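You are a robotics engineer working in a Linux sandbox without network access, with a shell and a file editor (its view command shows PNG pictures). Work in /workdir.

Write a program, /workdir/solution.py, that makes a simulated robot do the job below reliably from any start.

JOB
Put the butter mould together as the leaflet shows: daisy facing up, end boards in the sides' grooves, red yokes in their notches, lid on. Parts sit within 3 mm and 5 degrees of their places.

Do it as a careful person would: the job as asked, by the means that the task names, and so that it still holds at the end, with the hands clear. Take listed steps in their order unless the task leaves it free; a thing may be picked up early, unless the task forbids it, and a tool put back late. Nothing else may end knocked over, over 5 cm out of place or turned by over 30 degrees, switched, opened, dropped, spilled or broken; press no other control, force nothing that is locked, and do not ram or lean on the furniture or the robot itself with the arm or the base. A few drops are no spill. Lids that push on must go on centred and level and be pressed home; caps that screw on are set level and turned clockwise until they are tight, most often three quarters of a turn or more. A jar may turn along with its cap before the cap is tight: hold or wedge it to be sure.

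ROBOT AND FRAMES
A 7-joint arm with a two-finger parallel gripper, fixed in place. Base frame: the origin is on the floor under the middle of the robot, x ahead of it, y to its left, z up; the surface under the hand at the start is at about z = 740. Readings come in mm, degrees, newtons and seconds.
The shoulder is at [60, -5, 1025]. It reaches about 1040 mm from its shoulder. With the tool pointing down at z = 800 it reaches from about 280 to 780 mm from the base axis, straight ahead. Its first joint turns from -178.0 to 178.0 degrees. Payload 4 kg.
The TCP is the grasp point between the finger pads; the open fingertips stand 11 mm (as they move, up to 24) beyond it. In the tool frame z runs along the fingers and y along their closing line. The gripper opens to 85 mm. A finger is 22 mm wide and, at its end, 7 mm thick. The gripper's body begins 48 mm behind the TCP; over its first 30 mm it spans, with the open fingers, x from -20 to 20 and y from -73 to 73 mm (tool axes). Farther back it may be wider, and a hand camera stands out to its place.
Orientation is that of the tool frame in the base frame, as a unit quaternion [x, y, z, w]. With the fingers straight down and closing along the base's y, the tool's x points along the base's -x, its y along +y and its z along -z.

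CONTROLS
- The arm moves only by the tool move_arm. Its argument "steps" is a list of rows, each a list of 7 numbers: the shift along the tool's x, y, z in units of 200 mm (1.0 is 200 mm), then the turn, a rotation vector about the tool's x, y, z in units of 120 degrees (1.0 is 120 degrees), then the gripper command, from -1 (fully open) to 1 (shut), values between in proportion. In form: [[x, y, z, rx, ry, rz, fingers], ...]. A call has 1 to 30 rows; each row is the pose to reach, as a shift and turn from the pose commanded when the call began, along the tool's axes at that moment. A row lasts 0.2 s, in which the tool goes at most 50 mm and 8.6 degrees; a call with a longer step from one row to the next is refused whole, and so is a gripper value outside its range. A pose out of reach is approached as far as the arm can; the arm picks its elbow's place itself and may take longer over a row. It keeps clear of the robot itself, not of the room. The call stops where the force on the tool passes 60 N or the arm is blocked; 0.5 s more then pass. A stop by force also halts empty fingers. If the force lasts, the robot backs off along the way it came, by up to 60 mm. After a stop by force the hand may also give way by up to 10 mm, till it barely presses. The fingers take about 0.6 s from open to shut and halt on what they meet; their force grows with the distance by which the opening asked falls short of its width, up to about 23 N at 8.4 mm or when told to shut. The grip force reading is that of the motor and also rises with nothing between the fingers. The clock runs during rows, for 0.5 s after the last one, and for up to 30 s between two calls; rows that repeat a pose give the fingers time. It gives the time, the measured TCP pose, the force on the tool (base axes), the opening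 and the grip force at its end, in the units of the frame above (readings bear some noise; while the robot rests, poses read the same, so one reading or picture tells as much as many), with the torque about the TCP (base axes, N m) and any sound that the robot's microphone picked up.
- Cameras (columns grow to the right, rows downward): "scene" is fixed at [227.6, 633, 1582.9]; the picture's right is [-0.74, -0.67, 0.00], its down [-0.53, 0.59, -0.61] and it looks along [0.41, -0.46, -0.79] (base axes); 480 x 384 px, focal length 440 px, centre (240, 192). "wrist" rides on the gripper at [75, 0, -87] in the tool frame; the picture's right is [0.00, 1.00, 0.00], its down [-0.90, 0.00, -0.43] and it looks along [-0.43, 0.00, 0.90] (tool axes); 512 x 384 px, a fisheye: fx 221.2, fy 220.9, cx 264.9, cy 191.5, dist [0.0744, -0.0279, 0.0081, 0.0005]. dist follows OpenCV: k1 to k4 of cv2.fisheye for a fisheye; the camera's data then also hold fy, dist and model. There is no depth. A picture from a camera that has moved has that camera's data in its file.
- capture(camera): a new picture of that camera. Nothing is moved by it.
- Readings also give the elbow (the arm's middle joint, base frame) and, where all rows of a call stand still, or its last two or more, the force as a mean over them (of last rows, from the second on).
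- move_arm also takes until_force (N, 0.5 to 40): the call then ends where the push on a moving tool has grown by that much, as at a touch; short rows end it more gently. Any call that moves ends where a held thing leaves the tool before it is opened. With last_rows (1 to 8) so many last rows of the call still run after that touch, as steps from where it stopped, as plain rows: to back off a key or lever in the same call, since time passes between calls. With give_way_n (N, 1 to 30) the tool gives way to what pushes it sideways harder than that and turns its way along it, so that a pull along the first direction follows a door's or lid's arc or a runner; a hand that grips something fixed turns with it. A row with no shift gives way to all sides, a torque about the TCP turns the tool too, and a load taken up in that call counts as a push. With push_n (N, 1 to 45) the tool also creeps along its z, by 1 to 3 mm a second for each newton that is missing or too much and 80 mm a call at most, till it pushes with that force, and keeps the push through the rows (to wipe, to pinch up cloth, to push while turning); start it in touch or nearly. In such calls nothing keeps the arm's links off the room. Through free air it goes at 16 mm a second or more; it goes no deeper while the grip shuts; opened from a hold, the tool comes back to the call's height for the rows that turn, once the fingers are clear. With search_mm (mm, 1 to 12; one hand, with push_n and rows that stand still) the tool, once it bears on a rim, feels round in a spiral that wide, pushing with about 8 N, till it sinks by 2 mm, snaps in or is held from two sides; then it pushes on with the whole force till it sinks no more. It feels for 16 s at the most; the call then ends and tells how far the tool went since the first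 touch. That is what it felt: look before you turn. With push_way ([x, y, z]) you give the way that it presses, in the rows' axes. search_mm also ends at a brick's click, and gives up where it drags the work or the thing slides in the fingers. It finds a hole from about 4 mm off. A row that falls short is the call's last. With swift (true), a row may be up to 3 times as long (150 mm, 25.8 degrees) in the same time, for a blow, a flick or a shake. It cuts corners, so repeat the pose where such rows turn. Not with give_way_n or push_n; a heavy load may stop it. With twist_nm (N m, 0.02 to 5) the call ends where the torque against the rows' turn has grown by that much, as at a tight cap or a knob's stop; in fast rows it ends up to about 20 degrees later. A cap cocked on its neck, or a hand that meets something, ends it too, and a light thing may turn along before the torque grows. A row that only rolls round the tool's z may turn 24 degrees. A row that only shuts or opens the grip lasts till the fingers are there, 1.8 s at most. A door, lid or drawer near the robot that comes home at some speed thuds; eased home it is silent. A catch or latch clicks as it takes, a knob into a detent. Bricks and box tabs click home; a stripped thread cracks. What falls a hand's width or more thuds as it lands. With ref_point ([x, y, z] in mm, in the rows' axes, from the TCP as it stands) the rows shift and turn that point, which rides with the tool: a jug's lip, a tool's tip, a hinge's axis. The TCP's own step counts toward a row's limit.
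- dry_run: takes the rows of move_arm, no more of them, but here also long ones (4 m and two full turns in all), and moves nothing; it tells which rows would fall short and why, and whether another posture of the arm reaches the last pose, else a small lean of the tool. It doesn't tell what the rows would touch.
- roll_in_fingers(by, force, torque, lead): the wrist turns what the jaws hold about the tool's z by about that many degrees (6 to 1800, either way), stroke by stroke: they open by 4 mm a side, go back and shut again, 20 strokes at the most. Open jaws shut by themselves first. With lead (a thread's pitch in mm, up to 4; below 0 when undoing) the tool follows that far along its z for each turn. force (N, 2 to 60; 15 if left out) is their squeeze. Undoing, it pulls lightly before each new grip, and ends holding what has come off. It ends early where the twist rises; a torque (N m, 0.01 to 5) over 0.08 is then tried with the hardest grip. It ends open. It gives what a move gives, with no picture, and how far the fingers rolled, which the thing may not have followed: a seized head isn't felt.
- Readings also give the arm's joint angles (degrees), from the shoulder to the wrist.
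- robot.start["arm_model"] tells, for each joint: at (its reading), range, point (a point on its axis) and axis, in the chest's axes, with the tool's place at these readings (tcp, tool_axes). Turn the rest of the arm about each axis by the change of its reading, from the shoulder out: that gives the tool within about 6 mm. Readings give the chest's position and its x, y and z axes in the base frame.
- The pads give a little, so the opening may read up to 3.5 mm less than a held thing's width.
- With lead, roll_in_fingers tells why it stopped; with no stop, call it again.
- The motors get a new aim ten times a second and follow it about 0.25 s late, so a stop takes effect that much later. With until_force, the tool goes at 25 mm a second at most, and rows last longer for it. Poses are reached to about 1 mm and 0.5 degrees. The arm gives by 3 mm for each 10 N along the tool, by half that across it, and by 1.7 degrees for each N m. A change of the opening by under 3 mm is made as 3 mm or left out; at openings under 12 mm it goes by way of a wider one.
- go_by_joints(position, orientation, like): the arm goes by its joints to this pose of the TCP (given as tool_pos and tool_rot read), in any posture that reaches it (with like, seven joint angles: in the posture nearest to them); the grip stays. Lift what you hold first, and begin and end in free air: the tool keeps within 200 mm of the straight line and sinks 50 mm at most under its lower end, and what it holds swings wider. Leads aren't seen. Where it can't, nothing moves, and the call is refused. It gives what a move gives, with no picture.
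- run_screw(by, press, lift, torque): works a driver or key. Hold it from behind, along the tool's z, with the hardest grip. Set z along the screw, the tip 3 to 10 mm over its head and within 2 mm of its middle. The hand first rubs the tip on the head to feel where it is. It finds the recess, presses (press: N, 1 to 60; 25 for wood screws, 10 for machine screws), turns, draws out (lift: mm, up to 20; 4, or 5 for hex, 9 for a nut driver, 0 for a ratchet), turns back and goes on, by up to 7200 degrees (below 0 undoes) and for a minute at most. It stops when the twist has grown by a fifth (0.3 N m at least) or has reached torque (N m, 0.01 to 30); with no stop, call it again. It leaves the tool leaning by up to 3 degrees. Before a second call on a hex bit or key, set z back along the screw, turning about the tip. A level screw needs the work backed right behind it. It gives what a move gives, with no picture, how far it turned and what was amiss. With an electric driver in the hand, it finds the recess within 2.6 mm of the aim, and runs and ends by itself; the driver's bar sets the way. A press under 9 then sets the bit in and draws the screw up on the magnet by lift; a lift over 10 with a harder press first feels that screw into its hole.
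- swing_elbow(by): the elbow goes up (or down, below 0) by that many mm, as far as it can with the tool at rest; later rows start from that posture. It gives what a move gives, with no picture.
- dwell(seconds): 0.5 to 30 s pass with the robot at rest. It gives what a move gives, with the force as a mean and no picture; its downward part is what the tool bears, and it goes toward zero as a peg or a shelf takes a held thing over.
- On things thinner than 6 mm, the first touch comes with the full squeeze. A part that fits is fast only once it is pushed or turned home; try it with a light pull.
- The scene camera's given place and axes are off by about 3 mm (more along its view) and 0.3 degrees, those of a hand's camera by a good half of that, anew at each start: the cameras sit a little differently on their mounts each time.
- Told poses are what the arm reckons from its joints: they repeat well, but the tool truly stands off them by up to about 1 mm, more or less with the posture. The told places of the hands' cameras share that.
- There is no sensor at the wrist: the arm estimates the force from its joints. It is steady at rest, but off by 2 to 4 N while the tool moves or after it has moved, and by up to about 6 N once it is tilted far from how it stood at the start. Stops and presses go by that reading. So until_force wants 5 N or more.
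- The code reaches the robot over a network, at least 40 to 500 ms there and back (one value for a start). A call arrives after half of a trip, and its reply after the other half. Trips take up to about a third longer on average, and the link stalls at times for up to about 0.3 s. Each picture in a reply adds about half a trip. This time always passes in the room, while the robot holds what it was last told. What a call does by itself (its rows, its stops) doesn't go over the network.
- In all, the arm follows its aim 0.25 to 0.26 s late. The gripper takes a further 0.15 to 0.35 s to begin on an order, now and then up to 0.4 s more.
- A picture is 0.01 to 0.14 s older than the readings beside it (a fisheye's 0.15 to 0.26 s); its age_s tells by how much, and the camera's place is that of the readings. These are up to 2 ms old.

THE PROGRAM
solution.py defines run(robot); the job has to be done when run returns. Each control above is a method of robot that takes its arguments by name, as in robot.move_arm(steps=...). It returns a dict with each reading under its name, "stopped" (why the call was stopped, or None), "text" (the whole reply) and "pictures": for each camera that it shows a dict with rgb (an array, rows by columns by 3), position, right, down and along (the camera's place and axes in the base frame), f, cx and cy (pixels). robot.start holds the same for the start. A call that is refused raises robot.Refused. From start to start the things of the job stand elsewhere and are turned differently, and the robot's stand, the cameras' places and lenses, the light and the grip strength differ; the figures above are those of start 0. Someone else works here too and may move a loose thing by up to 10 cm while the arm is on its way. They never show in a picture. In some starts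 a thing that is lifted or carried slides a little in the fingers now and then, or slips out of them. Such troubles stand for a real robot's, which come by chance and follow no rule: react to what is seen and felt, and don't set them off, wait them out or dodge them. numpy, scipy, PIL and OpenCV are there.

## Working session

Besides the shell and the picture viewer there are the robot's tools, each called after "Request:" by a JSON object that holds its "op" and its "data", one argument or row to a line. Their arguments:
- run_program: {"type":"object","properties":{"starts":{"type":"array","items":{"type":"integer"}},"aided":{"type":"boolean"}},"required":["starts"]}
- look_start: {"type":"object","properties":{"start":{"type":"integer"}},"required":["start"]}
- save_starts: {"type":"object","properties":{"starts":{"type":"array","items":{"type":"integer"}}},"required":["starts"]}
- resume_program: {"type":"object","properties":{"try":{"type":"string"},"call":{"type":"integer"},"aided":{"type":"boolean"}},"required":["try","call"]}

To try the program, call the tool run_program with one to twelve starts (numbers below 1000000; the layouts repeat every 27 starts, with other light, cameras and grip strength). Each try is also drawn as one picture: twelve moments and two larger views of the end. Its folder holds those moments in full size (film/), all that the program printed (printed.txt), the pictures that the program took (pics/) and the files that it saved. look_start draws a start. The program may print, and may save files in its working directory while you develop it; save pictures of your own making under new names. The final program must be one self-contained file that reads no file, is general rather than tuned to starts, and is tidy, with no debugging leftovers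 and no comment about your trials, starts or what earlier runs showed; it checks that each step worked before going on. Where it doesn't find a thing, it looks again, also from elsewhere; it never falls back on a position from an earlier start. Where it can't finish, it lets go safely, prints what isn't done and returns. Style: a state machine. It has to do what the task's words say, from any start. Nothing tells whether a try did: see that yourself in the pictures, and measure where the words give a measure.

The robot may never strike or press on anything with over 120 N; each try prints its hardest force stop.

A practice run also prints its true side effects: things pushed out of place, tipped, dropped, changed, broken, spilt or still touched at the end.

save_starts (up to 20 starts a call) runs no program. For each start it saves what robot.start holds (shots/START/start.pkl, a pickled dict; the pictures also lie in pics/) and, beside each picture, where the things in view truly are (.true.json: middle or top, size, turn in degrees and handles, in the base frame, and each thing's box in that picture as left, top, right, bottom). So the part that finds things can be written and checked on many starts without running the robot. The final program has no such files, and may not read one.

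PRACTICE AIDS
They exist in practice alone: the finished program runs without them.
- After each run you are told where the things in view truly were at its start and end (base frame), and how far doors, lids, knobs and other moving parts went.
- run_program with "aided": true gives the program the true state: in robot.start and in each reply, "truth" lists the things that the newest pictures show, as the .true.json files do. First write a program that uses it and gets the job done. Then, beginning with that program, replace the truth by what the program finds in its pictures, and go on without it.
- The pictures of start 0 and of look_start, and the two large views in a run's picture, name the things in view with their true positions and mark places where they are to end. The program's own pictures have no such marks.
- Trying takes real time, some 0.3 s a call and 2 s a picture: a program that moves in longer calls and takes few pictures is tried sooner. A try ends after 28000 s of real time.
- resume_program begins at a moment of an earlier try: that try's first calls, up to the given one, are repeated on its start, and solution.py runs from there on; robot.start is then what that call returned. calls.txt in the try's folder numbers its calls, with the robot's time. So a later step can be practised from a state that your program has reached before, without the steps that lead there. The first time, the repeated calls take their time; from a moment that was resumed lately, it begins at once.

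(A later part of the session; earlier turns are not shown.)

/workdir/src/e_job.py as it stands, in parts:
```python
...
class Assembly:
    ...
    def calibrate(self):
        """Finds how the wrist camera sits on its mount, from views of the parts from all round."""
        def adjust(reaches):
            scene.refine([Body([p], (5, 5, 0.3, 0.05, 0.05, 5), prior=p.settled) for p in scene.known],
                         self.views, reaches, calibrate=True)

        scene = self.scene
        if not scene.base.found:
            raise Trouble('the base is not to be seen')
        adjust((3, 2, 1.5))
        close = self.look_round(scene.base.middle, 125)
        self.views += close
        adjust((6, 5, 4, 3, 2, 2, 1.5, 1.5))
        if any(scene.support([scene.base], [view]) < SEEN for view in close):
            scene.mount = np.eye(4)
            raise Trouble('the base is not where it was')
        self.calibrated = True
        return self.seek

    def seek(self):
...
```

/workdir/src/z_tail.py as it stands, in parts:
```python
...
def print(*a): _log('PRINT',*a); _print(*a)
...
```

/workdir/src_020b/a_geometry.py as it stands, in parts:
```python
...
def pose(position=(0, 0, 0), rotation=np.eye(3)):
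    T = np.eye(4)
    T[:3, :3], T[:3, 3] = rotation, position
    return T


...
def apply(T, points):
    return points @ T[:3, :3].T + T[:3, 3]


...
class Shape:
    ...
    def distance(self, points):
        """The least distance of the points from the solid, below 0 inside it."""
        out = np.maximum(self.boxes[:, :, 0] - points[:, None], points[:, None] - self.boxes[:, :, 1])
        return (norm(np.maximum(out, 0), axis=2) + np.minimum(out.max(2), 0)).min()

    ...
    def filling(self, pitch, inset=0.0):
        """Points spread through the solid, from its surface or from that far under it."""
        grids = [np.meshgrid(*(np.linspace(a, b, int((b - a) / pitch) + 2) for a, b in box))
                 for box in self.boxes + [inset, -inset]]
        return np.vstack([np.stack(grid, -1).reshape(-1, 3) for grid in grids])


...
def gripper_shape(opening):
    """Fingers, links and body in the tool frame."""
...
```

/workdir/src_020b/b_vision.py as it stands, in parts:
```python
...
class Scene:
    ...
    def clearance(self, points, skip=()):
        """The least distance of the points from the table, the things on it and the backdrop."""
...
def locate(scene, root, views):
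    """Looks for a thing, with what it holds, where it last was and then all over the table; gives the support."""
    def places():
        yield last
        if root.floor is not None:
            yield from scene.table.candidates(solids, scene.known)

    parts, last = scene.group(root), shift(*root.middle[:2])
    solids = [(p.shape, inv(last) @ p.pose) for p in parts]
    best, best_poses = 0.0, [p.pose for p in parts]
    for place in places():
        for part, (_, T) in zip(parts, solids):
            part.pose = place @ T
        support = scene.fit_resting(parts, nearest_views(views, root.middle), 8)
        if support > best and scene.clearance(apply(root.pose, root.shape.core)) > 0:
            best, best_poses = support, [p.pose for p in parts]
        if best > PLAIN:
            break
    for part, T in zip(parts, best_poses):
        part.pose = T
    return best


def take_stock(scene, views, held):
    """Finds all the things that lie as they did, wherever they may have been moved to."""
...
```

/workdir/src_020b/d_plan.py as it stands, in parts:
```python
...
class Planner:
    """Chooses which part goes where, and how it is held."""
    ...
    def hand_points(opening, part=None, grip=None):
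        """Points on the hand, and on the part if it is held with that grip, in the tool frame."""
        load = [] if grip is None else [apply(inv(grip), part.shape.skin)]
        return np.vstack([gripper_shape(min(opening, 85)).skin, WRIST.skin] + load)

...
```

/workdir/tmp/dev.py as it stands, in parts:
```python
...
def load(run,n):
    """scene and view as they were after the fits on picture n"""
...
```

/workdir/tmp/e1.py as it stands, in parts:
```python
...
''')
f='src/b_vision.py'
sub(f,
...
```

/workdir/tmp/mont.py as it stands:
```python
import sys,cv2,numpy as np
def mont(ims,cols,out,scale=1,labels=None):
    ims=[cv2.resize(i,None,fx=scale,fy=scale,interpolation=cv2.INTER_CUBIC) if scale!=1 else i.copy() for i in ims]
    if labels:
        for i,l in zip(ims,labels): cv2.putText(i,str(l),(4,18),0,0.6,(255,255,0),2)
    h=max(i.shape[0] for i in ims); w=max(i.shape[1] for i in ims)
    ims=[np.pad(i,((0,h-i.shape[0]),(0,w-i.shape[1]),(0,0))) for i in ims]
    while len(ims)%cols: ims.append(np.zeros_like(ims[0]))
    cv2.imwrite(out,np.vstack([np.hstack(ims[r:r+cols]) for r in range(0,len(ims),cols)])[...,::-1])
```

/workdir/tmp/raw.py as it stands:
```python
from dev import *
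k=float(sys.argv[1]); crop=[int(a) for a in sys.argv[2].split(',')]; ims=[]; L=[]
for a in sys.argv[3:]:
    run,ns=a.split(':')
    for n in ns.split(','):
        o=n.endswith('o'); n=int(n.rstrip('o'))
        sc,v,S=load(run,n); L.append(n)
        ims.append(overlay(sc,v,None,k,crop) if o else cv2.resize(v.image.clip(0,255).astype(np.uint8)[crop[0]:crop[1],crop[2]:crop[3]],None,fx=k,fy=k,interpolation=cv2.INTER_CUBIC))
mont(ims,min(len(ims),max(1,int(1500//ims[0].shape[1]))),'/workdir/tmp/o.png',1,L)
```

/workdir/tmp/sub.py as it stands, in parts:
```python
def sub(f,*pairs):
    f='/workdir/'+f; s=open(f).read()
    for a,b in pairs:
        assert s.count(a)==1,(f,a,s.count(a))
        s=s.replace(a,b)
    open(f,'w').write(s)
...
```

```bash
cd /workdir && ./ev 022 | cut -c1-500 | grep -v start6; ./lg 022_start6 0 25 | head -30; ./lg 022_start10 0 25 | grep base
```

```text
022_start10 "calibrate: the base is not to be seen"@21 "calibrate: the base is not to be seen"@45 "OK"@275 worst 0.7
022_start11 withdraw@184 withdraw@189 withdraw@194 set_down@197 "OK"@262 worst 1.1
022_start12 yoke:miss2.5@163 yokeP:c9@172 "pick: the fingers do not get round the yoke"@177 yokeP:c10@201 "pick: the fingers do not get round the yoke"@206 yokeP:c10@230 yoke:slid1.3@258 "OK"@286 worst 0.8
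022_start13 "pick: the daisy plate is not where it was"@32 side:c6@76 side:c20@95 side:slid-1.8@106 yokeP:c4@201 withdraw@213 yoke:c4@229 yoke:miss2.5@239 "OK"@270 worst 1.3
022_start15 side:c10@68 yokeP:slid1.5@145 yoke:miss2.5@166 yokeP:c10@175 yoke:c6@195 "OK"@232 worst 0.9
022_start4 daisyTIP:c16@29 side:miss4.5@84 side:miss4.5@88 side:miss-1.5@93 withdraw@93 side:slid1.8@98 withdraw@117 withdraw@151 end:slid23.1@156 yoke:miss2.5@200 "carry: the lid has slipped out of the fingers"@255 HUNT lid True 0.86 "carry: the lid has slipped out of the fingers"@296 HUNT lid True 0.83 lid:slid1.8@338 "OK"@350 worst 1.4
022_start5 withdraw@96 end:miss48.5@130 withdraw@132 "OK"@245 worst 0.9
022_start8 side:c5@69 withdraw@121 end:slid-1.4@126 "OK"@231 worst 1.2
022_start9 end:slid4.4@100 withdraw@126 "OK"@236 worst 0.8
 0 STATE begin cpu 0
 1 STATE survey cpu 0
 21 rest base 1 0.0 [ 0. 0. 740.] 0.0
 21 rest base 1 0.85 [612.6 21.2 736.2] 64.48
 21 rest base 1 0.79 [613.1 22.6 736.4] 64.09
 21 rest base 1 0.24 [606.6 8.7 736.3] 64.25
 21 rest base 1 -0.07 [619.5 20.9 739.4] 69.44
 21 rest wide stand 3 0.0 [ 0. 0. 740.] 0.0
 21 rest wide stand 3 0.65 [728.2 308.5 736.5] 81.41
 21 rest wide stand 3 0.29 [727. 301.1 737.2] 81.45
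 21 rest wide stand 3 0.28 [728.8 314.8 737.2] 81.32
 21 rest wide stand 3 -0.03 [597.9 15.8 740.2] 63.58
 21 rest lid 1 0.0 [ 0. 0. 740.] 0.0
 21 rest lid 1 0.74 [ 673. -332.9 738.6] -78.55
 21 rest lid 1 0.48 [582.5 -41. 739.9] -25.64
 21 rest lid 1 0.53 [643. 83.3 741.1] -25.56
 21 rest lid 1 0.42 [655.2 51.5 740.4] 64.45
 21 rest daisy plate 1 0.0 [ 0. 0. 740.] 0.0
 21 rest daisy plate 1 0.91 [ 391.4 -132.7 738.3] -37.6
 21 rest narrow stand 3 0.0 [ 0. 0. 740.] 0.0
 21 rest narrow stand 3 0.69 [ 626.5 -173.1 736.8] 61.2
 21 rest narrow stand 3 0.11 [567.7 -34.7 739.7] 69.58
 21 rest narrow stand 3 -0.08 [550.4 -20.9 739.9] -30.5
 21 rest narrow stand 3 -0.02 [619.7 -53.3 740.1] -26.21
 21 rest yoke 1 0.0 [ 0. 0. 740.] 0.0
 21 rest yoke 1 0.63 [477.4 131.8 738.5] 68.81
 21 rest yoke 1 0.57 [435.6 270.7 738.8] -9.46
 21 rest yoke 1 0.41 [478.9 135.6 739. ] 68.94
 21 rest yoke 1 -0.09 [473.4 120.9 739.3] 68.58
 21 rest yoke 1 0.0 [ 0. 0. 740.] 0.0
 21 rest base 1 0.0 [ 0. 0. 740.] 0.0
 21 rest base 1 0.95 [698.5 222. 737. ] -68.16
 21 rest base 1 0.17 [703.3 209.4 737.8] -68.18
 21 rest base 1 0.3 [693.4 234.3 737.8] -68.22
 21 rest base 1 0.27 [695.5 220.8 738.4] -70.41
 21 PRINT calibrate: the base is not to be seen
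```

```bash
cd /workdir/tmp && python3 raw.py 1 0,384,0,512 022_start6:3,5,7,15,17,21; cat t3.py
```

```text
from dev import *
import time
for run in sys.argv[1:]:
    V=[load(run,n)[1] for n in sorted(snaps(run))[:10]]
    for v in V: v.pose=v.told
    sc=Scene(); L={}; f=sc.fit_resting
    def g(parts,*a):
        r=f(parts,*a); L.setdefault(sc.parts.index(parts[0]),[]).append(int(100*r)); return r
    sc.fit_resting=g; t=time.time(); take_stock(sc,V)
    print(run,[l[1:] for l in L.values()],[p.name for p in sc.parts if not p.found],round(time.time()-t),[s[:2] for s in sc.table.strange_spots(V,sc.known)],sc.table.free_spot(sc.known,np.array([60,0,0]),500))
```

View /workdir/tmp/o.png

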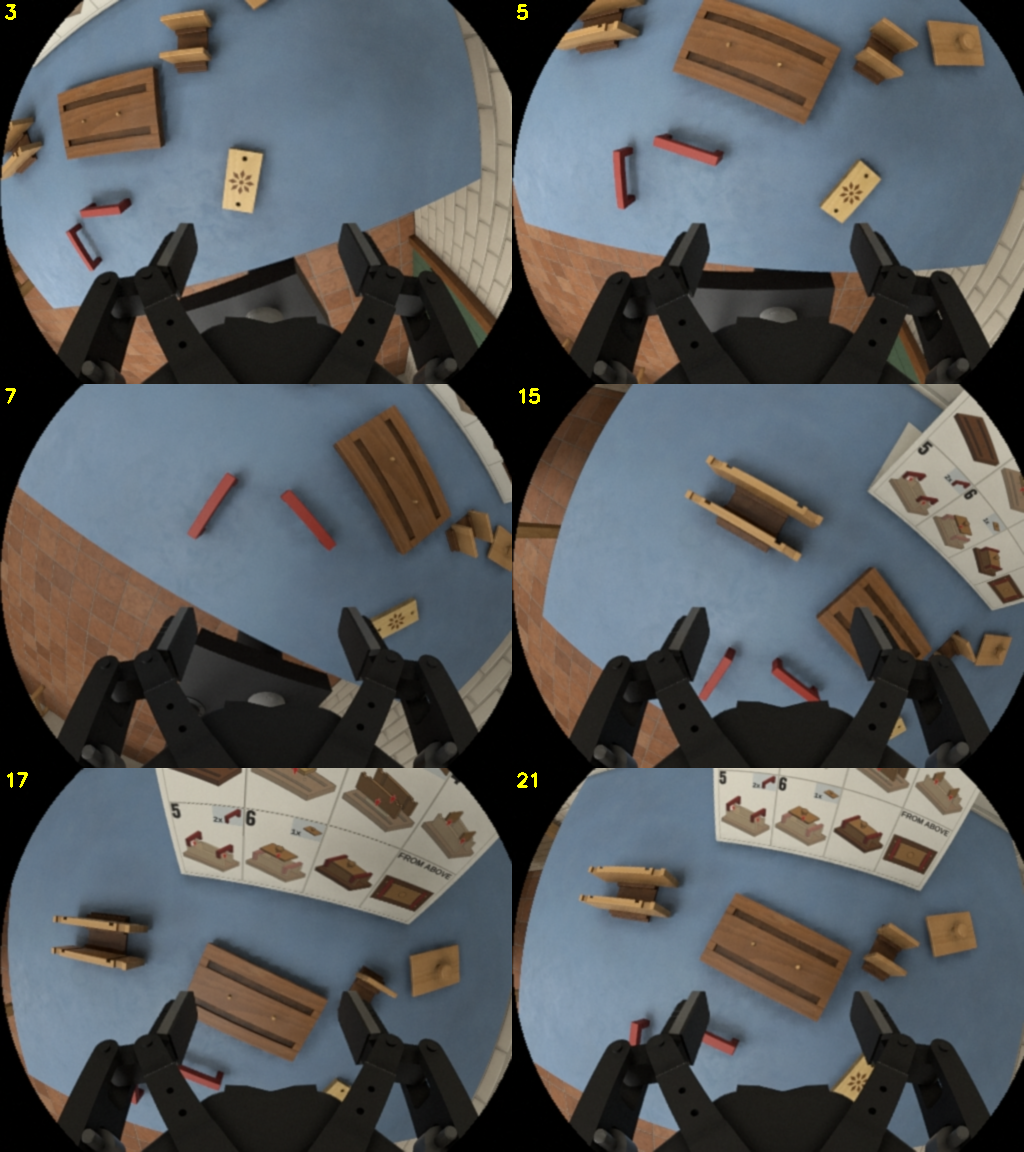

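```bash
cd /workdir/tmp && cat > e.py <<'E'
from sub import *
sub('src/b_vision.py',("scene.clearance(apply(root.pose, root.shape.core)) > 0","scene.clearance(apply(root.settled, root.shape.core)) > 0"))
sub('src/e_job.py',("        self.calibrated = True\n","        self.calibrated = True\n        take_stock(scene, self.views, self.held)\n"))
E
python3 e.py; cd ..; ./lg 022_start5 88 102 1; echo; ./lg 022_start5 124 133 1; echo; ./lg 022_start8 113 122 1; echo;  ./lg 022_start9 119 127 1
```

```text
 88 . move 24 180.9 [715.6, 30.4, 842.8] F [0.3, 0.0, 0.1] w 23.9 q [ -8 62 -32 49 28 76 69] 
 89 rest end board 1 1.0 [715.6 31.6 745.9] 85.27
 90 . move 3 182.3 [715.1, 31.4, 826.3] F [1.2, -0.7, 0.0] w 23.9 q [ -8 62 -31 50 29 74 69] 
 91 . move 8 184.5 [714.9, 31.9, 791.7] F [0.9, 0.0, 0.5] w 23.9 q [ -8 65 -30 52 29 70 68] 
 92 . move 1 185.7 [715.0, 31.9, 791.9] F [0.9, -0.2, 0.6] w 8.1 q [ -8 65 -30 52 29 70 68] 
 92 STATE lift cpu 32
 93 . move 5 187.3 [715.3, 31.0, 812.4] F [0.6, -0.5, 0.3] w 8.1 q [ -8 63 -31 51 29 72 69] 
 93 STATE carry cpu 32
 94 . move 30 194.7 [654.4, 156.6, 892.8] F [1.5, -0.9, -0.5] w 8.1 q [ 12 49 -6 59 5 72 -66] 
 95 . move 14 198.1 [630.2, 191.4, 878.6] F [2.1, -1.2, 0.0] w 8.1 q [ 20 48 4 65 -4 67 -107] 
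 95 STATE align cpu 33
 96 held False [-0. 0.3 -0. 0. -0. 0.1] ERR [-0.5 -0.1 -0.3] tilt 0 est 0.2
 96 sight False [ 0.1 -0.2 67.8 0. 0.2 -0.3]
 96 STATE withdraw cpu 33
 97 . move 2 199.3 [630.2, 191.4, 878.6] F [2.0, -1.2, 0.0] w 8.1 q [ 20 48 4 65 -4 67 -107] 
 97 STATE gauge cpu 33
 98 . move 7 201.3 [710.5, 192.0, 878.7] F [1.0, -3.2, -0.8] w 8.1 q [ 18 61 5 37 -5 82 -105] 
 99 gauged [-0.1 0.5 -0.8 0. 0.1 0.1]
 99 STATE carry cpu 33
100 . move 7 203.7 [630.7, 191.1, 878.0] F [0.0, -1.6, 0.9] w 8.1 q [ 20 48 4 65 -3 68 -107] 
100 STATE align cpu 33
101 held True [-0.1 0.1 -0.9 0. 0.1 0. ] ERR [-0.2 -0.4 1. ] tilt 0 est 0.1
101 rest base 4 0.84 [572.5 192.6 739.4] -0.66
101 sight True [ 1.2 0.3 69.1 0. 0.2 0.2]
102 . move 2 205.0 [630.1, 192.7, 873.7] F [0.8, -0.3, 0.8] w 8.1 q [ 20 48 4 65 -3 67 -107] 

124 . move 20 244.0 [514.3, 192.9, 880.3] F [0.7, -0.5, 0.0] w 8.1 q [ -5 39 -38 94 20 52 52] 
124 STATE align cpu 36
125 held True [0. 0.1 0. 0.1 0. 0. ] ERR [-0.9 -0.5 0.1] tilt 0 est 0.2
125 rest base 5 0.78 [572.8 191.8 740.1] -0.48
125 sight True [ 1.3 0.2 68.4 -0.2 -0.1 0. ]
126 . move 2 245.3 [514.4, 191.6, 876.4] F [0.0, -1.1, 2.1] w 8.1 q [ -5 39 -38 94 21 51 52] 
127 . move 3 246.5 [514.4, 191.6, 867.7] F [1.4, -1.0, -0.1] w 8.1 q [ -5 40 -38 95 21 50 51] 
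127 STATE insert cpu 36
128 held True [0. 0.1 0. 0.1 0. 0. ] ERR [-1.1 -0.6 0.5] tilt 0 est 0.2
128 rest base 5 0.83 [572.9 191.5 740.3] -0.51
128 sight True [ 0.3 0.2 55.7 -0.1 -0.1 0. ]
129 . move 2 247.9 [514.5, 191.7, 865.7] F [1.0, -1.8, -0.4] w 8.1 q [ -5 40 -37 94 21 50 52] 
130 . move 4 249.3 [515.4, 191.7, 862.4] F [-0.4, 0.2, 2.6] w 8.1 q [ -5 41 -37 94 21 50 52] 
130 SINK 48.5 False [ 0.5 -0.5 50.4 0.3 -0.2 0.1] F [-0.4, 0.2, 2.6]
131 . move 3 250.5 [515.1, 191.2, 867.8] F [1.4, -1.3, 0.4] w 8.1 q [ -6 40 -38 94 22 51 51] 
131 STATE insert cpu 37
132 held False [0. 0.3 0. 0.1 0. 0. ] ERR [-0.6 -0.3 0.6] tilt 0 est 0.3
132 sight False [-0.2 -0.4 55.7 0.2 0.1 0. ]
132 STATE withdraw cpu 37
133 . move 4 252.1 [514.8, 191.2, 880.1] F [0.9, -1.3, -1.2] w 8.1 q [ -6 39 -39 93 21 53 51] 
133 STATE gauge cpu 37

113 . move 1 251.9 [528.3, -82.5, 860.2] F [0.8, -1.8, -0.9] w 23.7 q [-11 34 -1 96 1 50 10] 
114 . move 19 256.8 [760.3, -158.4, 842.9] F [1.5, -0.7, 0.5] w 23.7 q [ -6 65 16 36 -9 75 -46] 
115 rest end board 1 0.99 [ 764.1 -165.4 746. ] -60.65
116 . move 3 258.9 [761.3, -159.7, 827.6] F [0.5, -1.5, -0.3] w 23.7 q [ -6 66 16 37 -9 73 -46] 
117 . move 8 261.4 [763.2, -164.5, 793.1] F [0.4, -0.2, -0.2] w 23.7 q [ -6 68 16 37 -10 70 -46] 
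118 . move 1 262.9 [763.1, -164.4, 793.0] F [0.3, -0.1, -0.3] w 8.0 q [ -6 68 16 37 -10 70 -46] 
118 STATE lift cpu 32
119 . move 5 264.7 [763.3, -164.3, 813.0] F [0.8, -1.3, -0.1] w 8.0 q [ -6 67 16 36 -9 72 -46] 
119 STATE carry cpu 32
120 . move 21 270.2 [524.0, 34.2, 879.3] F [1.5, 0.4, 0.0] w 8.0 q [ 4 27 -1 106 2 39 -5] 
120 STATE align cpu 32
121 held False [ 0. 0.3 -0. 0. -0. 0.1] ERR [ 0.3 -0.1 -0.9] tilt 0 est 0.1
121 sight False [ 0.4 0.2 67.3 0. -0.1 -0.2]
121 STATE withdraw cpu 33
122 . move 2 272.2 [524.0, 34.2, 879.5] F [1.6, 0.5, 0.0] w 8.0 q [ 4 27 -1 106 2 39 -5] 
122 STATE gauge cpu 33

119 . move 17 226.3 [728.0, 74.2, 878.4] F [-0.5, 1.6, -0.1] w 8.1 q [ 6 60 -1 40 1 81 4] 
119 STATE align cpu 34
120 held True [-0. 0.3 -0. 0. -0. 0.1] ERR [-0.1 -0.1 0.5] tilt 0 est 0.3
120 rest base 5 0.87 [715.9 131. 740.4] -78.54
120 sight True [ 0.1 -0.2 67.7 0.1 0.2 -0.1]
121 . move 2 227.7 [727.9, 74.1, 874.2] F [-0.4, 1.2, -1.3] w 8.1 q [ 6 60 -1 40 1 81 4] 
122 . move 3 228.9 [727.6, 74.1, 867.1] F [-1.5, 0.6, 0.3] w 8.1 q [ 6 60 -1 41 1 80 4] 
122 STATE insert cpu 35
123 held True [-0.1 0.5 -0. 0.1 -0. 0.1] ERR [-0.6 -0.2 0.2] tilt 0 est 0.4
123 rest base 5 0.88 [716. 131.1 740.6] -78.57
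123 sight True [-0.6 -0.4 56.3 0.1 0.3 -0. ]
124 . move 2 230.3 [728.2, 74.8, 864.8] F [-1.1, 2.3, 0.9] w 8.1 q [ 6 60 -1 42 1 78 4] 
125 . move 4 231.7 [727.5, 74.4, 859.2] F [-2.1, 1.9, -0.4] w 8.1 q [ 6 60 -1 42 1 78 4] 
125 SINK 48.5 True [-0.2 0. 48.4 0.2 -0.1 0.1] F [-2.1, 1.9, -0.4]
125 STATE insert cpu 35
126 held False [-0.1 0.4 -0. 0.1 -0. 0.1] ERR [ 0.5 -0. 0.3] tilt 0 est 0.3
126 sight False [-0.3 0.1 48.4 0.2 -0.1 0.1]
126 STATE withdraw cpu 35
127 . move 5 233.6 [727.8, 74.5, 878.9] F [-0.6, 1.3, -1.1] w 8.1 q [ 6 59 -1 40 1 80 4] 
127 STATE gauge cpu 35
```

```bash
cd /workdir; ./lg 022_start11 178 198 | grep -v STATE; ./lg 022_start13 206 220 | grep -v STATE; cd tmp; python3 raw.py 3 100,260,185,345 022_start5:96,96o 022_start9:126o 022_start11:184,184o 022_start13:213o
```

```text
181 held True [ 0.1 0.2 0. -0. -0. 0.2] ERR [ 0.8 0.6 -0. ] tilt 0 est 0.1
181 rest base 7 0.84 [692.2 104. 740.4] -15.75
181 sight True [-0.1 -0.1 42.7 -0.1 -0.2 0.1]
184 held False [ 0.1 0.5 0. -0.1 -0. 0.2] ERR [ 0.8 0.8 -0.1] tilt 0 est 0.1
184 sight False [-0.2 0. 30.6 -0.1 -0.2 -0. ]
187 gauged [ 0.4 0.4 -1. -0.1 -0. 0.2]
189 held False [ 0.4 0.4 -1. -0. -0. 0.2] ERR [0.6 0.5 1.4] tilt 0 est 0.4
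189 sight False [-0.5 -0.3 42.1 -0.2 0.3 -0.1]
192 gauged [-0.2 0.8 -1. -0.1 0.1 0.3]
194 held False [-0.2 0.9 -1. -0.1 0.1 0.3] ERR [0.1 0. 1.4] tilt 0 est 0.2
194 sight False [ 0. -0.5 42.2 -0.1 0.2 -0.4]
197 gauged [ 0.1 0.4 -0.6 -0. 0. 0.2]
210 held True [ 0.1 -0. 0. 0. 0. -0. ] ERR [0.3 0.3 1.8] tilt 1 est 0.4
210 rest base 7 0.9 [681.4 253.4 740. ] 3.86
210 sight True [-1.1 -0.1 41.9 0.4 0.2 -0.1]
213 held False [ 0.1 -0.2 0. 0.1 0. -0.1] ERR [ 0.8 -0.5 1. ] tilt 1 est 0.1
213 sight False [ 0.6 -0.1 29.1 -0.1 -0. 0. ]
216 gauged [ 0.8 -0.3 -0.8 0.1 0.1 -0.1]
218 held True [ 0.8 -0. -0.8 0.1 0.1 -0.1] ERR [ 0.2 -0.6 1.3] tilt 1 est 0.5
218 rest base 7 0.91 [681. 253.4 740.1] 3.82
218 sight True [-0.1 0.1 42.3 0.5 0.2 0.1]
```

View /workdir/tmp/o.png

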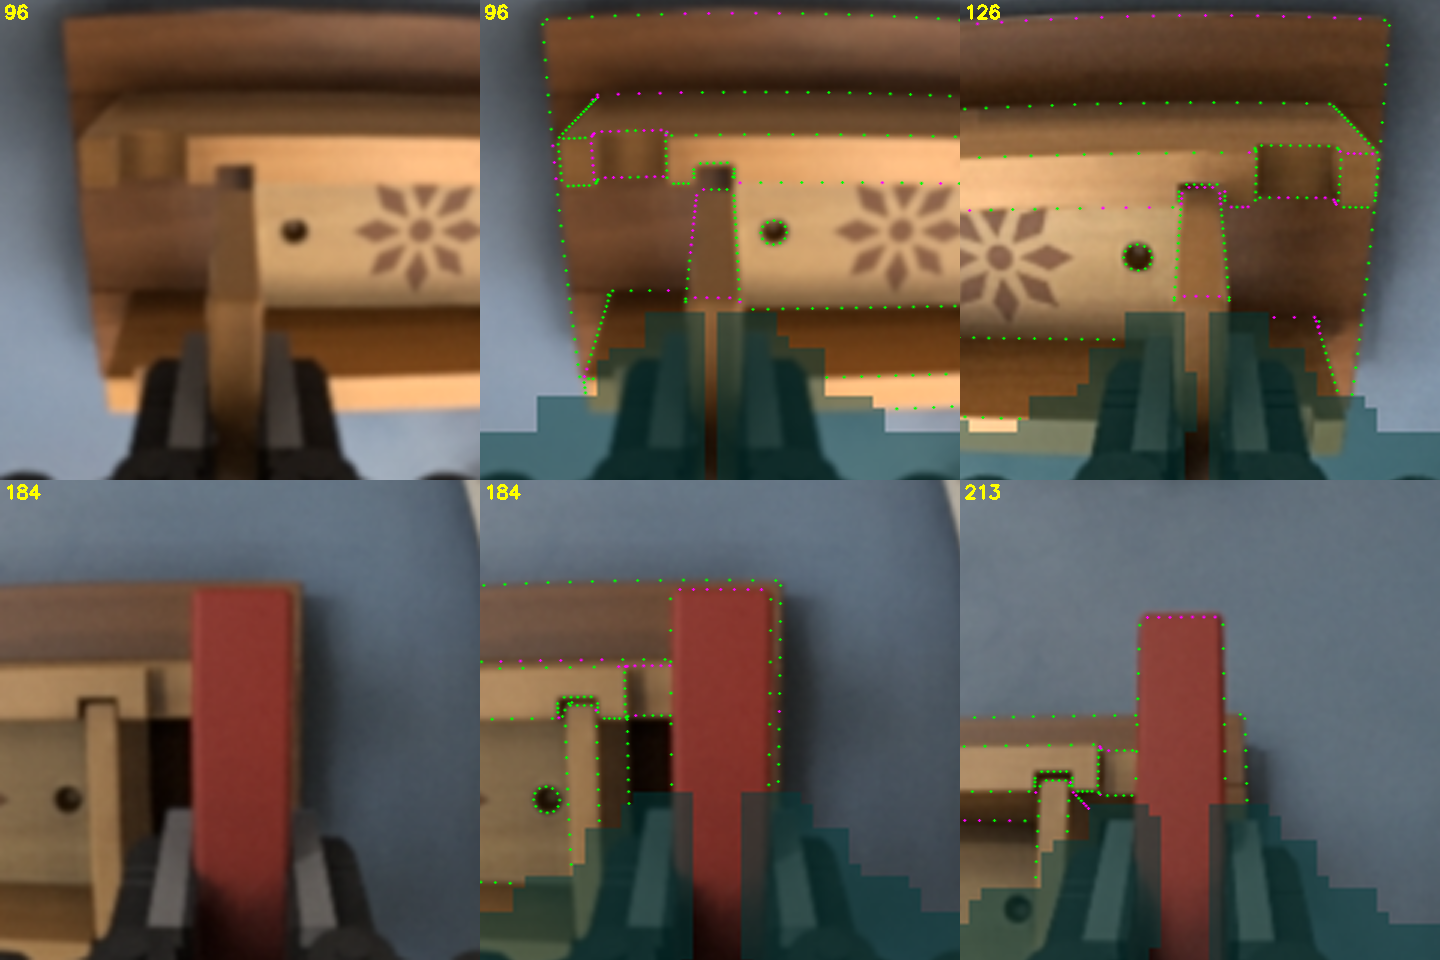

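```bash
cd /workdir; ./lg 022_start4 29 160 | grep -v 'STATE\|rest base\|belied' | cut -c1-150
```

```text
 29 mount [1.81, -0.07, -5.05, 0.05, -0.19, 0.02]
 29 PLAN daisy plate TIP [444.9 10.1 747.2] up [-0. 0. -1.] -> [1. 0. 0.] [ 476.9 -359.6 802.6] cost 16.23 w 53.5 d 13.5 tilts [30.1 60. ] [ 0. 71. -0
 32 rest daisy plate 1 1.0 [444.6 10. 754.1] 1.3
 32 PLAN daisy plate [444.6 10. 747.1] (0, 0, 24, 0) cost 0.0 lean 0 x 0 open 69.5 roll 0.0 0.0 j7 0 -12
 35 rest daisy plate 1 0.88 [444.8 10. 740.8] 1.47
 41 held True [-0.1 0.3 -0.1 0. -0. -0.1] ERR [ 0.1 -0. 0.8] tilt 0 est 0.3
 41 sight True [-0.7 0.5 67.7 0.3 -0.1 0.2]
 44 held True [-0.1 0.6 -0.1 0. 0.1 -0.1] ERR [ 0.2 -0.1 0.5] tilt 0 est 0.3
 44 sight True [ 0.7 -0.4 11.7 0.3 -0.1 0.2]
 46 SINK 3.5 True [-0.3 -0.5 3.2 -0.1 0.2 -0.3] F [0.6, -0.3, 2.4]
 47 SINK -1.5 True [ 0.6 -0.2 1. -0.1 0.1 -0.3] F [-1.0, -0.7, 5.4]
 51 MISFIT daisy plate [0.6 0.9] [ 0.4 0.1 0.8 -0. -0.1 -0.2] ERR [ 0.1 -0.1 0.9] tilt 0 est 0.1
 51 PLAN side [703.8 469.4 776. ] (0, 34, 16, 180) cost 1.12 lean 24 x 4 open 28.0 roll 0.0 0.0 j7 59 -60
 54 rest side 1 0.92 [703.4 468.6 746.5] -98.86
 60 held True [0.2 0.3 0. 0.1 0. 0. ] ERR [-0.2 0.6 0.6] tilt 0 est 0.3
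 60 sight True [-1. -0.2 75.7 -0.3 0.2 0.2]
 63 held True [0.1 0.4 0. 0. 0. 0.1] ERR [0.1 0.5 0.5] tilt 0 est 0.2
 63 sight True [-0.9 -0.1 11.5 0.2 -0. -0.1]
 65 SINK 4.5 True [ 0.1 0.6 4.2 0.2 -0.1 -0.1] F [-0.4, -2.8, 0.2]
 66 SINK -1.5 True [-0.4 0.2 0.7 0.1 -0. -0.2] F [-0.2, -3.2, 3.8]
 70 MISFIT side [0.3 0.6] [-0.3 -0. 0.3 -0. 0.2 -0. ] ERR [-0. -0.2 0.3] tilt 0 est 0.3
 70 PLAN side [644.5 478.6 776.1] (0, -34, 16, 0) cost 1.39 lean -8 x 19 open 28.0 roll 0.0 0.0 j7 -133 -7
 73 rest side 1 0.97 [645.4 475.9 745.8] -98.65
 79 held True [-1.3 0.2 0.3 -0. -0.2 0.2] ERR [-0.3 -0.4 0.4] tilt 0 est 0.4
 79 sight True [-1.2 -0.1 76.8 0.1 0.3 -0.4]
 82 held True [-1.2 0.4 0.3 -0. -0.2 0.2] ERR [-0.5 -0.3 0.5] tilt 0 est 0.4
 82 sight True [ 0.4 -1.2 12.7 0.1 0.2 0.2]
 84 SINK 4.5 False [ 0.5 0.1 8. -0.2 -0.7 0.2] F [-1.6, -2.1, 6.4]
 86 held True [-1.1 0.4 0.3 -0.2 -0.2 0.1] ERR [-0.5 -0.8 3. ] tilt 1 est 0.3
 86 sight True [ 0.1 -1. 11.1 -0.3 -0.1 0.2]
 88 SINK 4.5 False [ 0.8 -0.8 7.8 -0.2 -0.6 -0.1] F [-2.4, -2.4, 6.0]
 90 held True [-1. 0.5 0.3 -0.2 -0.2 0.1] ERR [-0.1 -0.9 3.4] tilt 1 est 0.3
 90 sight True [ 0.4 -0.7 11.7 -0.2 0.1 -0.2]
 92 SINK 4.5 True [-1.6 0.3 5.3 0.1 0.2 0.2] F [-0.8, -2.3, 2.0]
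 93 SINK -1.5 False [-0.4 0.3 2.7 0.1 0.3 0.1] F [-1.7, -2.6, 8.4]
 96 gauged [-0.3 0.1 1.8 -0.1 0.1 0.1]
 98 held True [-0.3 0.1 1.8 -0.1 0.1 0.1] ERR [ 0.8 -0.4 1.1] tilt 0 est 0.1
 98 sight True [ 1.9 0.2 76.2 -0.1 -0.1 -0.1]
101 held True [-0.4 0.2 1.9 0. 0.1 0.3] ERR [0.9 0.3 0.7] tilt 0 est 0.1
101 sight True [-0.1 -1. 12.1 -0. 0.1 -0.3]
103 SINK 4.5 True [-0.3 0.2 4.5 0.1 -0.1 0.2] F [0.2, -2.2, -0.3]
104 SINK -1.5 True [-0.1 -0.1 1.1 -0. -0. 0.2] F [-0.4, -2.5, 6.1]
108 MISFIT side [0.6 0.6] [-0.5 -0.1 0.4 -0.1 -0.1 0. ] ERR [0.3 0.1 0.3] tilt 0 est 0.2
108 PLAN end board [680.9 13.9 771.9] (-58, 0, 24, 90) cost 0.0 lean 0 x 0 open 24.0 roll 0.0 0.0 j7 -110 -104
111 rest end board 1 0.95 [679.6 13.7 745.9] 71.43
117 held False [-0. 0.4 -0. 0. -0. 0.1] ERR [-0.8 0.2 -0.6] tilt 0 est 0.2
117 sight False [-0.1 0.3 68.1 -0.1 -0.1 -0. ]
120 gauged [-2. -0.1 0. 0. 2.3 -0. ]
122 held True [-2. 0.1 0. 0. 2.3 0. ] ERR [ 0.7 0.1 -0.4] tilt 3 est 0.2
122 sight True [ 0.6 -0.3 68.5 0.1 -0.1 0.1]
125 held True [-2. 0.1 0. 0. 2.3 0. ] ERR [ 1.3 0. -0.5] tilt 3 est 0.2
125 sight True [ 0.1 0. 55.4 0.1 -0.2 0.3]
127 SINK 48.5 True [ 0.2 -0.3 49.2 -0.3 -0.1 -0.1] F [-0.1, -2.9, 2.6]
128 held True [-2. 0.1 0. 0.1 2.3 0. ] ERR [ 1.5 -0.1 -0.7] tilt 2 est 0.5
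128 sight True [ 0.2 -0.4 49.3 -0.4 -0.1 -0.1]
130 SINK 10.5 True [ 0. -0.4 10.1 -0.3 0.1 -0.1] F [0.1, -1.0, 0.2]
132 SINK -1.5 True [-0.5 -0.6 1.3 -0.4 0.4 -0.2] F [-2.7, -1.9, 6.3]
136 MISFIT end board [0.7 0.4] [ 0.2 0.3 -0.3 -0. 0.2 -0.4] ERR [0.6 0.7 0.2] tilt 0 est 0.1
136 PLAN end board [628.7 31.6 771.8] (58, 0, 24, 90) cost 0.0 lean 0 x 0 open 24.0 roll 0.0 0.0 j7 -112 -102
139 rest end board 1 1.0 [627.7 31.4 746.3] 71.67
145 held True [-0. -0.1 -0. 0.1 -0. -0. ] ERR [-0.5 0.4 1.2] tilt 0 est 0.2
145 sight True [ 0.4 -0.1 69.1 -0.2 -0.1 0.1]
148 held True [-0.1 -0.2 -0. 0.1 -0. -0. ] ERR [-0.7 -0.3 0.9] tilt 0 est 0.2
148 sight True [ 0.3 0.1 55.5 -0.2 -0.1 -0. ]
150 SINK 48.5 True [-0.8 0.3 47.8 0.1 0.3 -0. ] F [0.9, -1.4, 1.0]
151 held False [-0.1 0.2 -0.1 0.1 -0. 0. ] ERR [-0.6 -0. 0.2] tilt 0 est 0.3
151 sight False [-0.8 0.7 47.8 0.1 0.3 -0.1]
154 gauged [-0.5 0.1 0.9 0.1 -0.2 0. ]
156 held True [-0.5 -0.1 23.1 0.1 -0.1 -0. ] ERR [ -0.6 0.2 -23.1] tilt 0 est 0.1
156 sight True [ 0.3 -0.5 45.6 0.2 -0.1 0.2]
159 held True [-0.5 -0.2 23.1 0.1 -0.1 -0. ] ERR [ 0. -0.6 -22.8] tilt 0 est 0.1
159 sight True [ 0. -0.4 56. 0.1 -0.1 0.2]
```

```bash
cd /workdir; ./lg 022_start12 150 178 1 | grep -v 'STATE\|rest base\|belied' | cut -c1-150;  ./lg 022_start12 230 240 1 | grep -v 'STATE\|rest base\|belied' | cut -c1-150 | tail -16
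```

```text
150 . move 2 288.5 [531.6, 173.3, 828.6] F [-0.6, -0.3, 0.3] w 15.7 q [ 13 40 -10 92 9 48 36] 
151 . move 1 289.7 [531.6, 173.3, 828.6] F [-0.5, -0.1, -0.2] w 23.2 q [ 13 40 -10 92 9 48 36] 
152 . move 7 291.8 [531.9, 173.5, 875.6] F [1.0, 0.2, -0.7] w 23.2 q [ 13 36 -11 89 8 55 37] 
153 MISFIT yoke [0.4 0.3] [-0.2 0.1 -0.1 0.2 -0.2 -0.2] ERR [-0.7 0.4 0.1] tilt 0 est 0.3
153 PLAN yoke [531.6 173.4 811.1] (-78, 0, 44, 90) cost 0.0 lean 0 x 0 open 32.0 roll 0.0 0.0 j7 43 45
154 . move 1 293.7 [531.8, 173.5, 875.2] F [0.9, 0.2, -0.7] w 32.5 q [ 13 36 -11 89 8 55 37] 
155 . move 5 295.4 [530.9, 174.1, 877.3] F [-0.1, 0.0, -0.9] w 32.5 q [ 13 36 -11 89 8 56 36] 
156 rest yoke 1 1.0 [531.8 173.6 790.3] -116.43
157 . move 3 297.0 [532.0, 174.0, 861.8] F [0.5, -1.0, -0.2] w 32.5 q [ 14 38 -11 90 9 53 36] 
158 . move 4 298.4 [531.3, 173.4, 847.3] F [-0.6, 0.0, 1.0] w 32.5 q [ 13 39 -11 91 9 51 36] 
159 . move 1 299.7 [531.4, 173.4, 847.5] F [-0.6, 0.0, 1.3] w 15.9 q [ 13 39 -11 91 9 51 36] 
160 . move 2 300.7 [531.5, 173.5, 850.5] F [0.0, 0.2, 0.6] w 15.9 q [ 13 38 -11 91 9 52 36] 
161 held True [ 0. -0.1 0. 0. -0. 0. ] ERR [-0.6 0.2 0.6] tilt 0 est 0.1
161 sight True [ -0.2 -12.9 8.7 0.2 -0.1 -0.3]
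162 . move 4 302.7 [543.2, 167.7, 849.4] F [-0.2, -0.3, -0.3] w 15.9 q [ 12 40 -11 89 9 53 38] 
163 . move 4 304.2 [543.5, 167.2, 847.5] F [-2.3, -2.0, 6.1] w 15.9 q [ 12 40 -11 89 9 52 37] 
163 SINK 2.5 False [ 0.1 0.7 5.7 0.2 -0.1 -0.1] F [-2.3, -2.0, 6.1]
164 . move 3 305.4 [543.2, 166.9, 851.6] F [-1.8, -1.6, -0.9] w 15.9 q [ 12 39 -11 89 9 52 38] 
165 held True [ 0.3 -0. 1. -0. -1.1 -0. ] ERR [-0.2 0.3 -0.2] tilt 0 est 0.7
165 sight True [ 0.5 0.3 9.2 0.2 -0.8 0. ]
166 . move 2 307.0 [542.5, 166.3, 850.1] F [-1.4, -1.1, -0.9] w 15.9 q [ 11 39 -12 90 8 51 38] 
167 . move 4 308.4 [542.5, 166.6, 844.6] F [-1.6, -0.9, 0.3] w 15.9 q [ 11 40 -12 90 8 50 38] 
167 SINK 2.5 True [ 0.4 -0.4 2.2 0. -0.1 -0. ] F [-1.6, -0.9, 0.3]
168 . move 3 309.7 [542.8, 166.5, 841.8] F [-1.8, -0.5, 3.2] w 15.9 q [ 11 40 -11 90 9 50 38] 
168 SINK -1.5 True [ 0.5 -0.1 -0.6 -0. -0.2 -0. ] F [-1.8, -0.5, 3.2]
169 . move 2 310.8 [542.7, 166.4, 841.9] F [-1.3, -0.5, 1.5] w 15.9 q [ 11 40 -12 90 9 50 38] 
170 . move 1 312.5 [542.7, 166.4, 841.9] F [-1.5, -0.5, 0.8] w 22.9 q [ 11 40 -12 90 9 50 38] 
171 . move 5 314.1 [542.9, 165.8, 871.7] F [-1.0, 0.0, -1.4] w 22.9 q [ 11 37 -12 88 8 54 39] 
172 MISFIT yoke [0.8 0.2] [ 0.6 0.1 -0.1 0.1 -0.1 0.4] ERR [ 0.4 -0.3 0.2] tilt 0 est 0.3
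172 PLAN yoke [564.9 267.2 761.3] (91, 0, 50, 90) cost 9.07 lean 0 x 0 open 23.0 roll 0.0 0.0 j7 -32 55
173 . move 1 315.9 [542.8, 165.8, 871.3] F [-1.1, 0.0, -1.4] w 22.9 q [ 11 37 -12 88 8 54 39] 
174 . move 19 320.7 [564.6, 267.1, 827.3] F [-0.5, -0.5, -0.1] w 22.9 q [ 31 47 6 76 -5 56 -28] 
175 rest yoke 1 1.0 [565.3 266.9 740.6] -3.7
176 . move 3 322.4 [565.4, 267.4, 811.5] F [-0.3, -2.4, 0.4] w 22.9 q [ 31 48 6 77 -5 55 -28] 
177 . move 8 324.6 [566.7, 269.3, 785.9] F [-2.3, 2.4, 10.9] w 22.9 q [ 32 51 6 78 -5 52 -28] 
177 PRINT pick: the fingers do not get round the yoke
178 . move 3 325.9 [566.8, 269.3, 785.6] F [-1.9, 2.6, 10.6] w 22.9 q [ 32 51 6 78 -5 52 -28] 
230 rest wide stand 1 0.88 [733.6 437.9 740.5] 70.39
230 rest lid 1 0.89 [ 727.5 -265.1 740.6] -70.73
230 rest narrow stand 1 0.89 [660.2 -32.7 739.5] 56.99
230 rest yoke 1 0.86 [564.7 267.1 740.6] -3.76
230 PLAN yoke [564.7 267.1 761.6] (91, 0, 50, 90) cost 10.12 lean 40 x -6 open 23.0 roll 0.0 0.0 j7 -151 110
231 . move 1 428.7 [560.6, -14.8, 1000.0] F [1.2, -0.9, 0.9] w 22.9 q [-15 12 -16 111 8 28 -7] 
232 . move 17 433.3 [522.5, 269.4, 824.7] F [-0.5, -1.1, 0.3] w 22.9 q [ 79 47 47 119 33 -2 -88] 
233 rest yoke 1 1.0 [564.5 266.5 740.5] -3.57
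234 . move 3 435.0 [531.4, 268.8, 812.1] F [-0.7, -1.1, 0.8] w 22.9 q [ 78 50 47 118 33 -4 -88] 
235 . move 10 437.6 [559.4, 266.8, 780.3] F [-0.2, -0.9, 1.9] w 22.9 q [ 74 56 46 115 35 -8 -91] 
236 . move 1 438.9 [559.0, 267.5, 780.9] F [0.6, -0.5, 2.5] w 15.9 q [ 73 55 46 115 36 -8 -91] 
237 . move 5 440.5 [558.8, 267.1, 800.2] F [-1.4, -1.0, 0.1] w 15.9 q [ 73 52 45 115 37 -5 -90] 
238 . move 28 449.9 [691.3, 86.3, 871.0] F [1.4, 0.1, 2.7] w 15.9 q [-41 70 -72 81 39 44 44] 
239 held True [-0.1 0.2 -0. -0. -0. 0. ] ERR [0.1 0.2 1.3] tilt 0 est 0.2
239 sight True [ 0.9 -0.1 41. 0.1 -0.1 0.2]
240 . move 2 451.5 [690.9, 85.5, 866.6] F [0.6, 0.4, 2.9] w 15.9 q [-41 70 -71 82 39 43 44] 
```

```bash
cd /workdir; ./lg 022_start4 160 172 | grep -v 'STATE\|rest base\|belied' | cut -c1-150; cd tmp; cat > t.py <<'E'
from dev import *
sc,v,S=load('022_start12',175); part=sc.parts[S['plan'][0]]; tool=part.pose@S['plan'][3]
for T in (tool,pose([566.7,269.3,785.9],tool[:3,:3])):
  P=apply(T,Planner.hand_points(23))
  print([(p.name,round(p.shape.distance(apply(inv(p.pose),P)),1)) for p in sc.known if norm(p.middle-part.middle)<200])
  for p in sc.known:
    if norm(p.middle-part.middle)<200 and p is not part:
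        q=apply(inv(T)@p.pose,p.shape.filling(2)); d=np.array([gripper_shape(23).distance(a[None]) for a in q[norm(q,axis=1)<90]])
        if len(d): print(p.name,round(d.min(),1),q[norm(q,axis=1)<90][d.argmin()])
E
python3 t.py; python3 raw.py 1.4 0,384,0,512 022_start12:175o,204
```

```text
161 SINK 48.5 True [-0.3 -0. 48.4 0.1 -0.1 -0.3] F [-1.6, -1.4, -0.2]
162 held True [-0.5 -0.3 23.1 0.2 -0.1 -0. ] ERR [ -0.2 -0.4 -22.4] tilt 0 est 0.1
162 sight True [-0.2 -0.1 48.2 0.1 -0.1 -0.3]
164 SINK 10.5 True [ 0.4 -0.1 10.5 0.1 -0.1 0.2] F [-0.8, 0.4, -0.7]
166 SINK -1.5 True [ 0.2 -0.4 -1.1 0.1 -0.1 0.2] F [0.6, 0.0, -0.7]
170 MISFIT end board [1.4 0.3] [ 0.6 -0.7 -0.2 0. 0.1 0.8] ERR [0.9 0.1 0.1] tilt 0 est 0.1
170 PLAN yoke [512.4 306.9 761. ] (91, 0, 50, 90) cost 0.0 lean 0 x 0 open 32.0 roll 0.0 0.0 j7 -15 79
[('base', np.float64(7.7)), ('side', np.float64(5.7)), ('side', np.float64(55.9)), ('daisy plate', np.float64(39.5)), ('end board', np.float64(21.7)), ('end board', np.float64(107.6)), ('yoke', np.float64(0.3)), ('yoke', np.float64(3.5))]
base 7.7 [-11.24  32.53  14.74]
side 5.7 [-16.29  57.22 -37.31]
daisy plate 39.5 [17.24 85.92  0.45]
end board 21.3 [ 10.95  77.82 -36.28]
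yoke -3.2 [ -3.24  48.29 -47.03]
[('base', np.float64(12.5)), ('side', np.float64(8.4)), ('side', np.float64(61.2)), ('daisy plate', np.float64(45.4)), ('end board', np.float64(28.8)), ('end board', np.float64(112.5)), ('yoke', np.float64(0.5)), ('yoke', np.float64(1.1))]
base 12.5 [-12.51  35.02  21.73]
side 8.4 [-17.56  59.72 -30.33]
end board 28.7 [  9.69  80.31 -29.29]
yoke -0.7 [ -4.5   50.78 -40.04]
```

View /workdir/tmp/o.png

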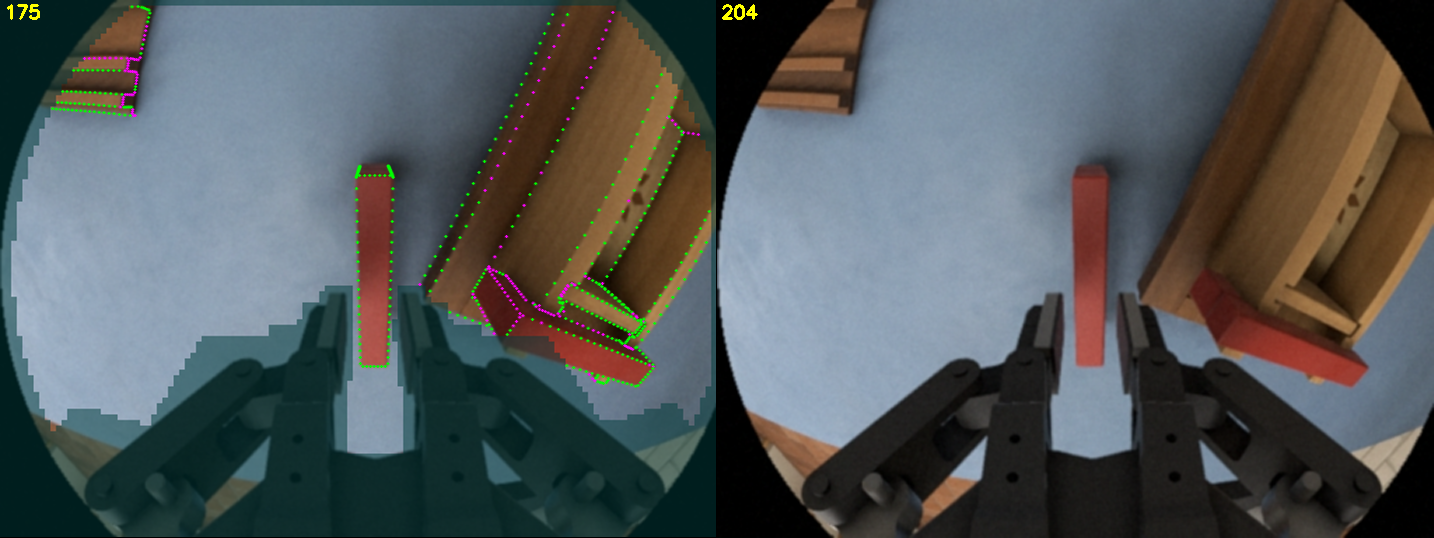

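```bash
cd /workdir; ./lg 022_start13 76 116 1| grep -v 'STATE\|rest base\|belied' | cut -c1-150 | grep -v '\. move [12] ' | tail -32
```

```text
 86 . move 7 186.7 [638.8, 285.7, 841.7] F [-2.4, -0.2, -0.9] w 12.1 q [ 55 45 31 103 2 2 -36] 
 87 . move 5 188.2 [638.3, 285.8, 823.9] F [-3.4, 0.5, 1.3] w 12.1 q [ 55 48 30 103 1 0 -37] 
 88 held True [ 0.1 -0.2 -0. 0. 0.1 -0.1] ERR [ 0.7 -0.2 0.1] tilt 0 est 0.1
 88 sight True [-0.5 -1.6 12. -0.1 -0.1 0.3]
 90 . move 4 190.9 [637.6, 284.3, 816.5] F [-2.2, 0.4, 1.3] w 12.1 q [ 55 48 31 103 0 -1 -37] 
 90 SINK 4.5 True [ 0.4 0.3 4.5 -0. -0.2 -0.2] F [-2.2, 0.4, 1.3]
 91 . move 4 192.3 [637.9, 284.7, 811.9] F [-1.7, 0.8, 2.7] w 12.1 q [ 55 49 31 103 0 -2 -37] 
 91 SINK -1.5 True [-0.2 -0.2 0.1 -0.1 0. -0.2] F [-1.7, 0.8, 2.7]
 94 . move 8 197.2 [602.4, 282.4, 855.6] F [-1.3, 1.1, -0.1] w 19.2 q [ 61 42 35 109 0 0 -37] 
 95 MISFIT side [0.1 0.2] [-0.1 0. 0.1 -0. 0.1 -0. ] ERR [ 1.1 -0.4 0.6] tilt 0 est 0.1
 95 PLAN side [699.6 507.5 776.8] (0, -34, 16, 0) cost 20.22 lean -8 x 19 open 48.51 roll 10.2 0.0 j7 -133 -14
 97 . move 27 205.1 [678.1, 483.6, 851.4] F [-2.5, 0.1, 0.7] w 49.3 q [ 44 72 36 20 -34 78 -126] 
 98 rest side 1 0.89 [700.2 506.1 745.8] -95.37
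 99 . move 3 206.6 [681.7, 483.0, 836.0] F [-2.5, 0.2, 1.5] w 49.3 q [ 43 74 36 18 -34 78 -127] 
100 . move 9 209.0 [689.3, 488.1, 800.5] F [-1.8, 0.7, 0.5] w 49.3 q [ 41 79 36 13 -35 78 -129] 
102 . move 5 212.0 [689.5, 488.0, 820.6] F [-1.8, 1.2, -1.3] w 12.1 q [ 41 78 35 9 -34 81 -130] 
103 . move 28 218.5 [692.2, 374.6, 887.8] F [-0.3, 1.1, -1.2] w 12.1 q [ 29 71 23 12 -31 94 -20] 
104 gauged [-0.6 0.4 -1.9 0. -0. -0.1]
105 . move 10 221.5 [704.8, 215.9, 885.3] F [-1.7, 1.7, -1.5] w 12.1 q [ 17 72 22 11 -28 104 -10] 
106 held True [-0.6 0.4 -1.8 0.1 -0. -0.1] ERR [ 0.2 -0.3 0.5] tilt 6 est 6.2
106 sight True [ 1.1 -0.2 75.7 6.3 -0.3 0.2]
107 . move 7 223.9 [703.9, 220.1, 840.2] F [0.0, 1.7, -0.4] w 12.1 q [ 20 75 29 13 -30 101 -10] 
108 . move 6 225.7 [704.0, 220.7, 821.9] F [-1.5, 2.4, -1.4] w 12.1 q [ 21 76 29 15 -30 99 -10] 
109 held True [-0.5 0.2 -1.7 0. -0.1 -0.1] ERR [0.6 0.1 0.9] tilt 0 est 0.1
109 sight True [ 0.5 -0.6 11.5 0. -0. 0.1]
111 . move 4 228.7 [702.8, 221.1, 814.7] F [-1.5, 2.2, -1.1] w 12.1 q [ 22 76 29 17 -29 98 -10] 
111 SINK 4.5 True [-0.8 -0.1 4.3 0. 0.1 0.1] F [-1.5, 2.2, -1.1]
112 . move 4 230.1 [703.2, 220.9, 810.6] F [-2.3, 1.6, 5.6] w 12.1 q [ 22 76 29 17 -29 97 -10] 
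112 SINK -1.5 True [-0.4 -0.4 0.2 0. 0.1 0.1] F [-2.3, 1.6, 5.6]
115 . move 8 234.8 [710.4, 221.1, 860.3] F [-2.6, 2.0, 0.2] w 19.2 q [ 21 73 28 13 -29 101 -11] 
116 MISFIT side [0.4 0.1] [-0.2 -0.3 0. -0.2 -0. 0. ] ERR [-0.1 0.1 0.6] tilt 0 est 0.2
116 PLAN end board [721.4 1.4 772.1] (-58, 0, 24, 90) cost 0.0 lean 0 x 0 open 24.0 roll 0.0 0.0 j7 103 70
```

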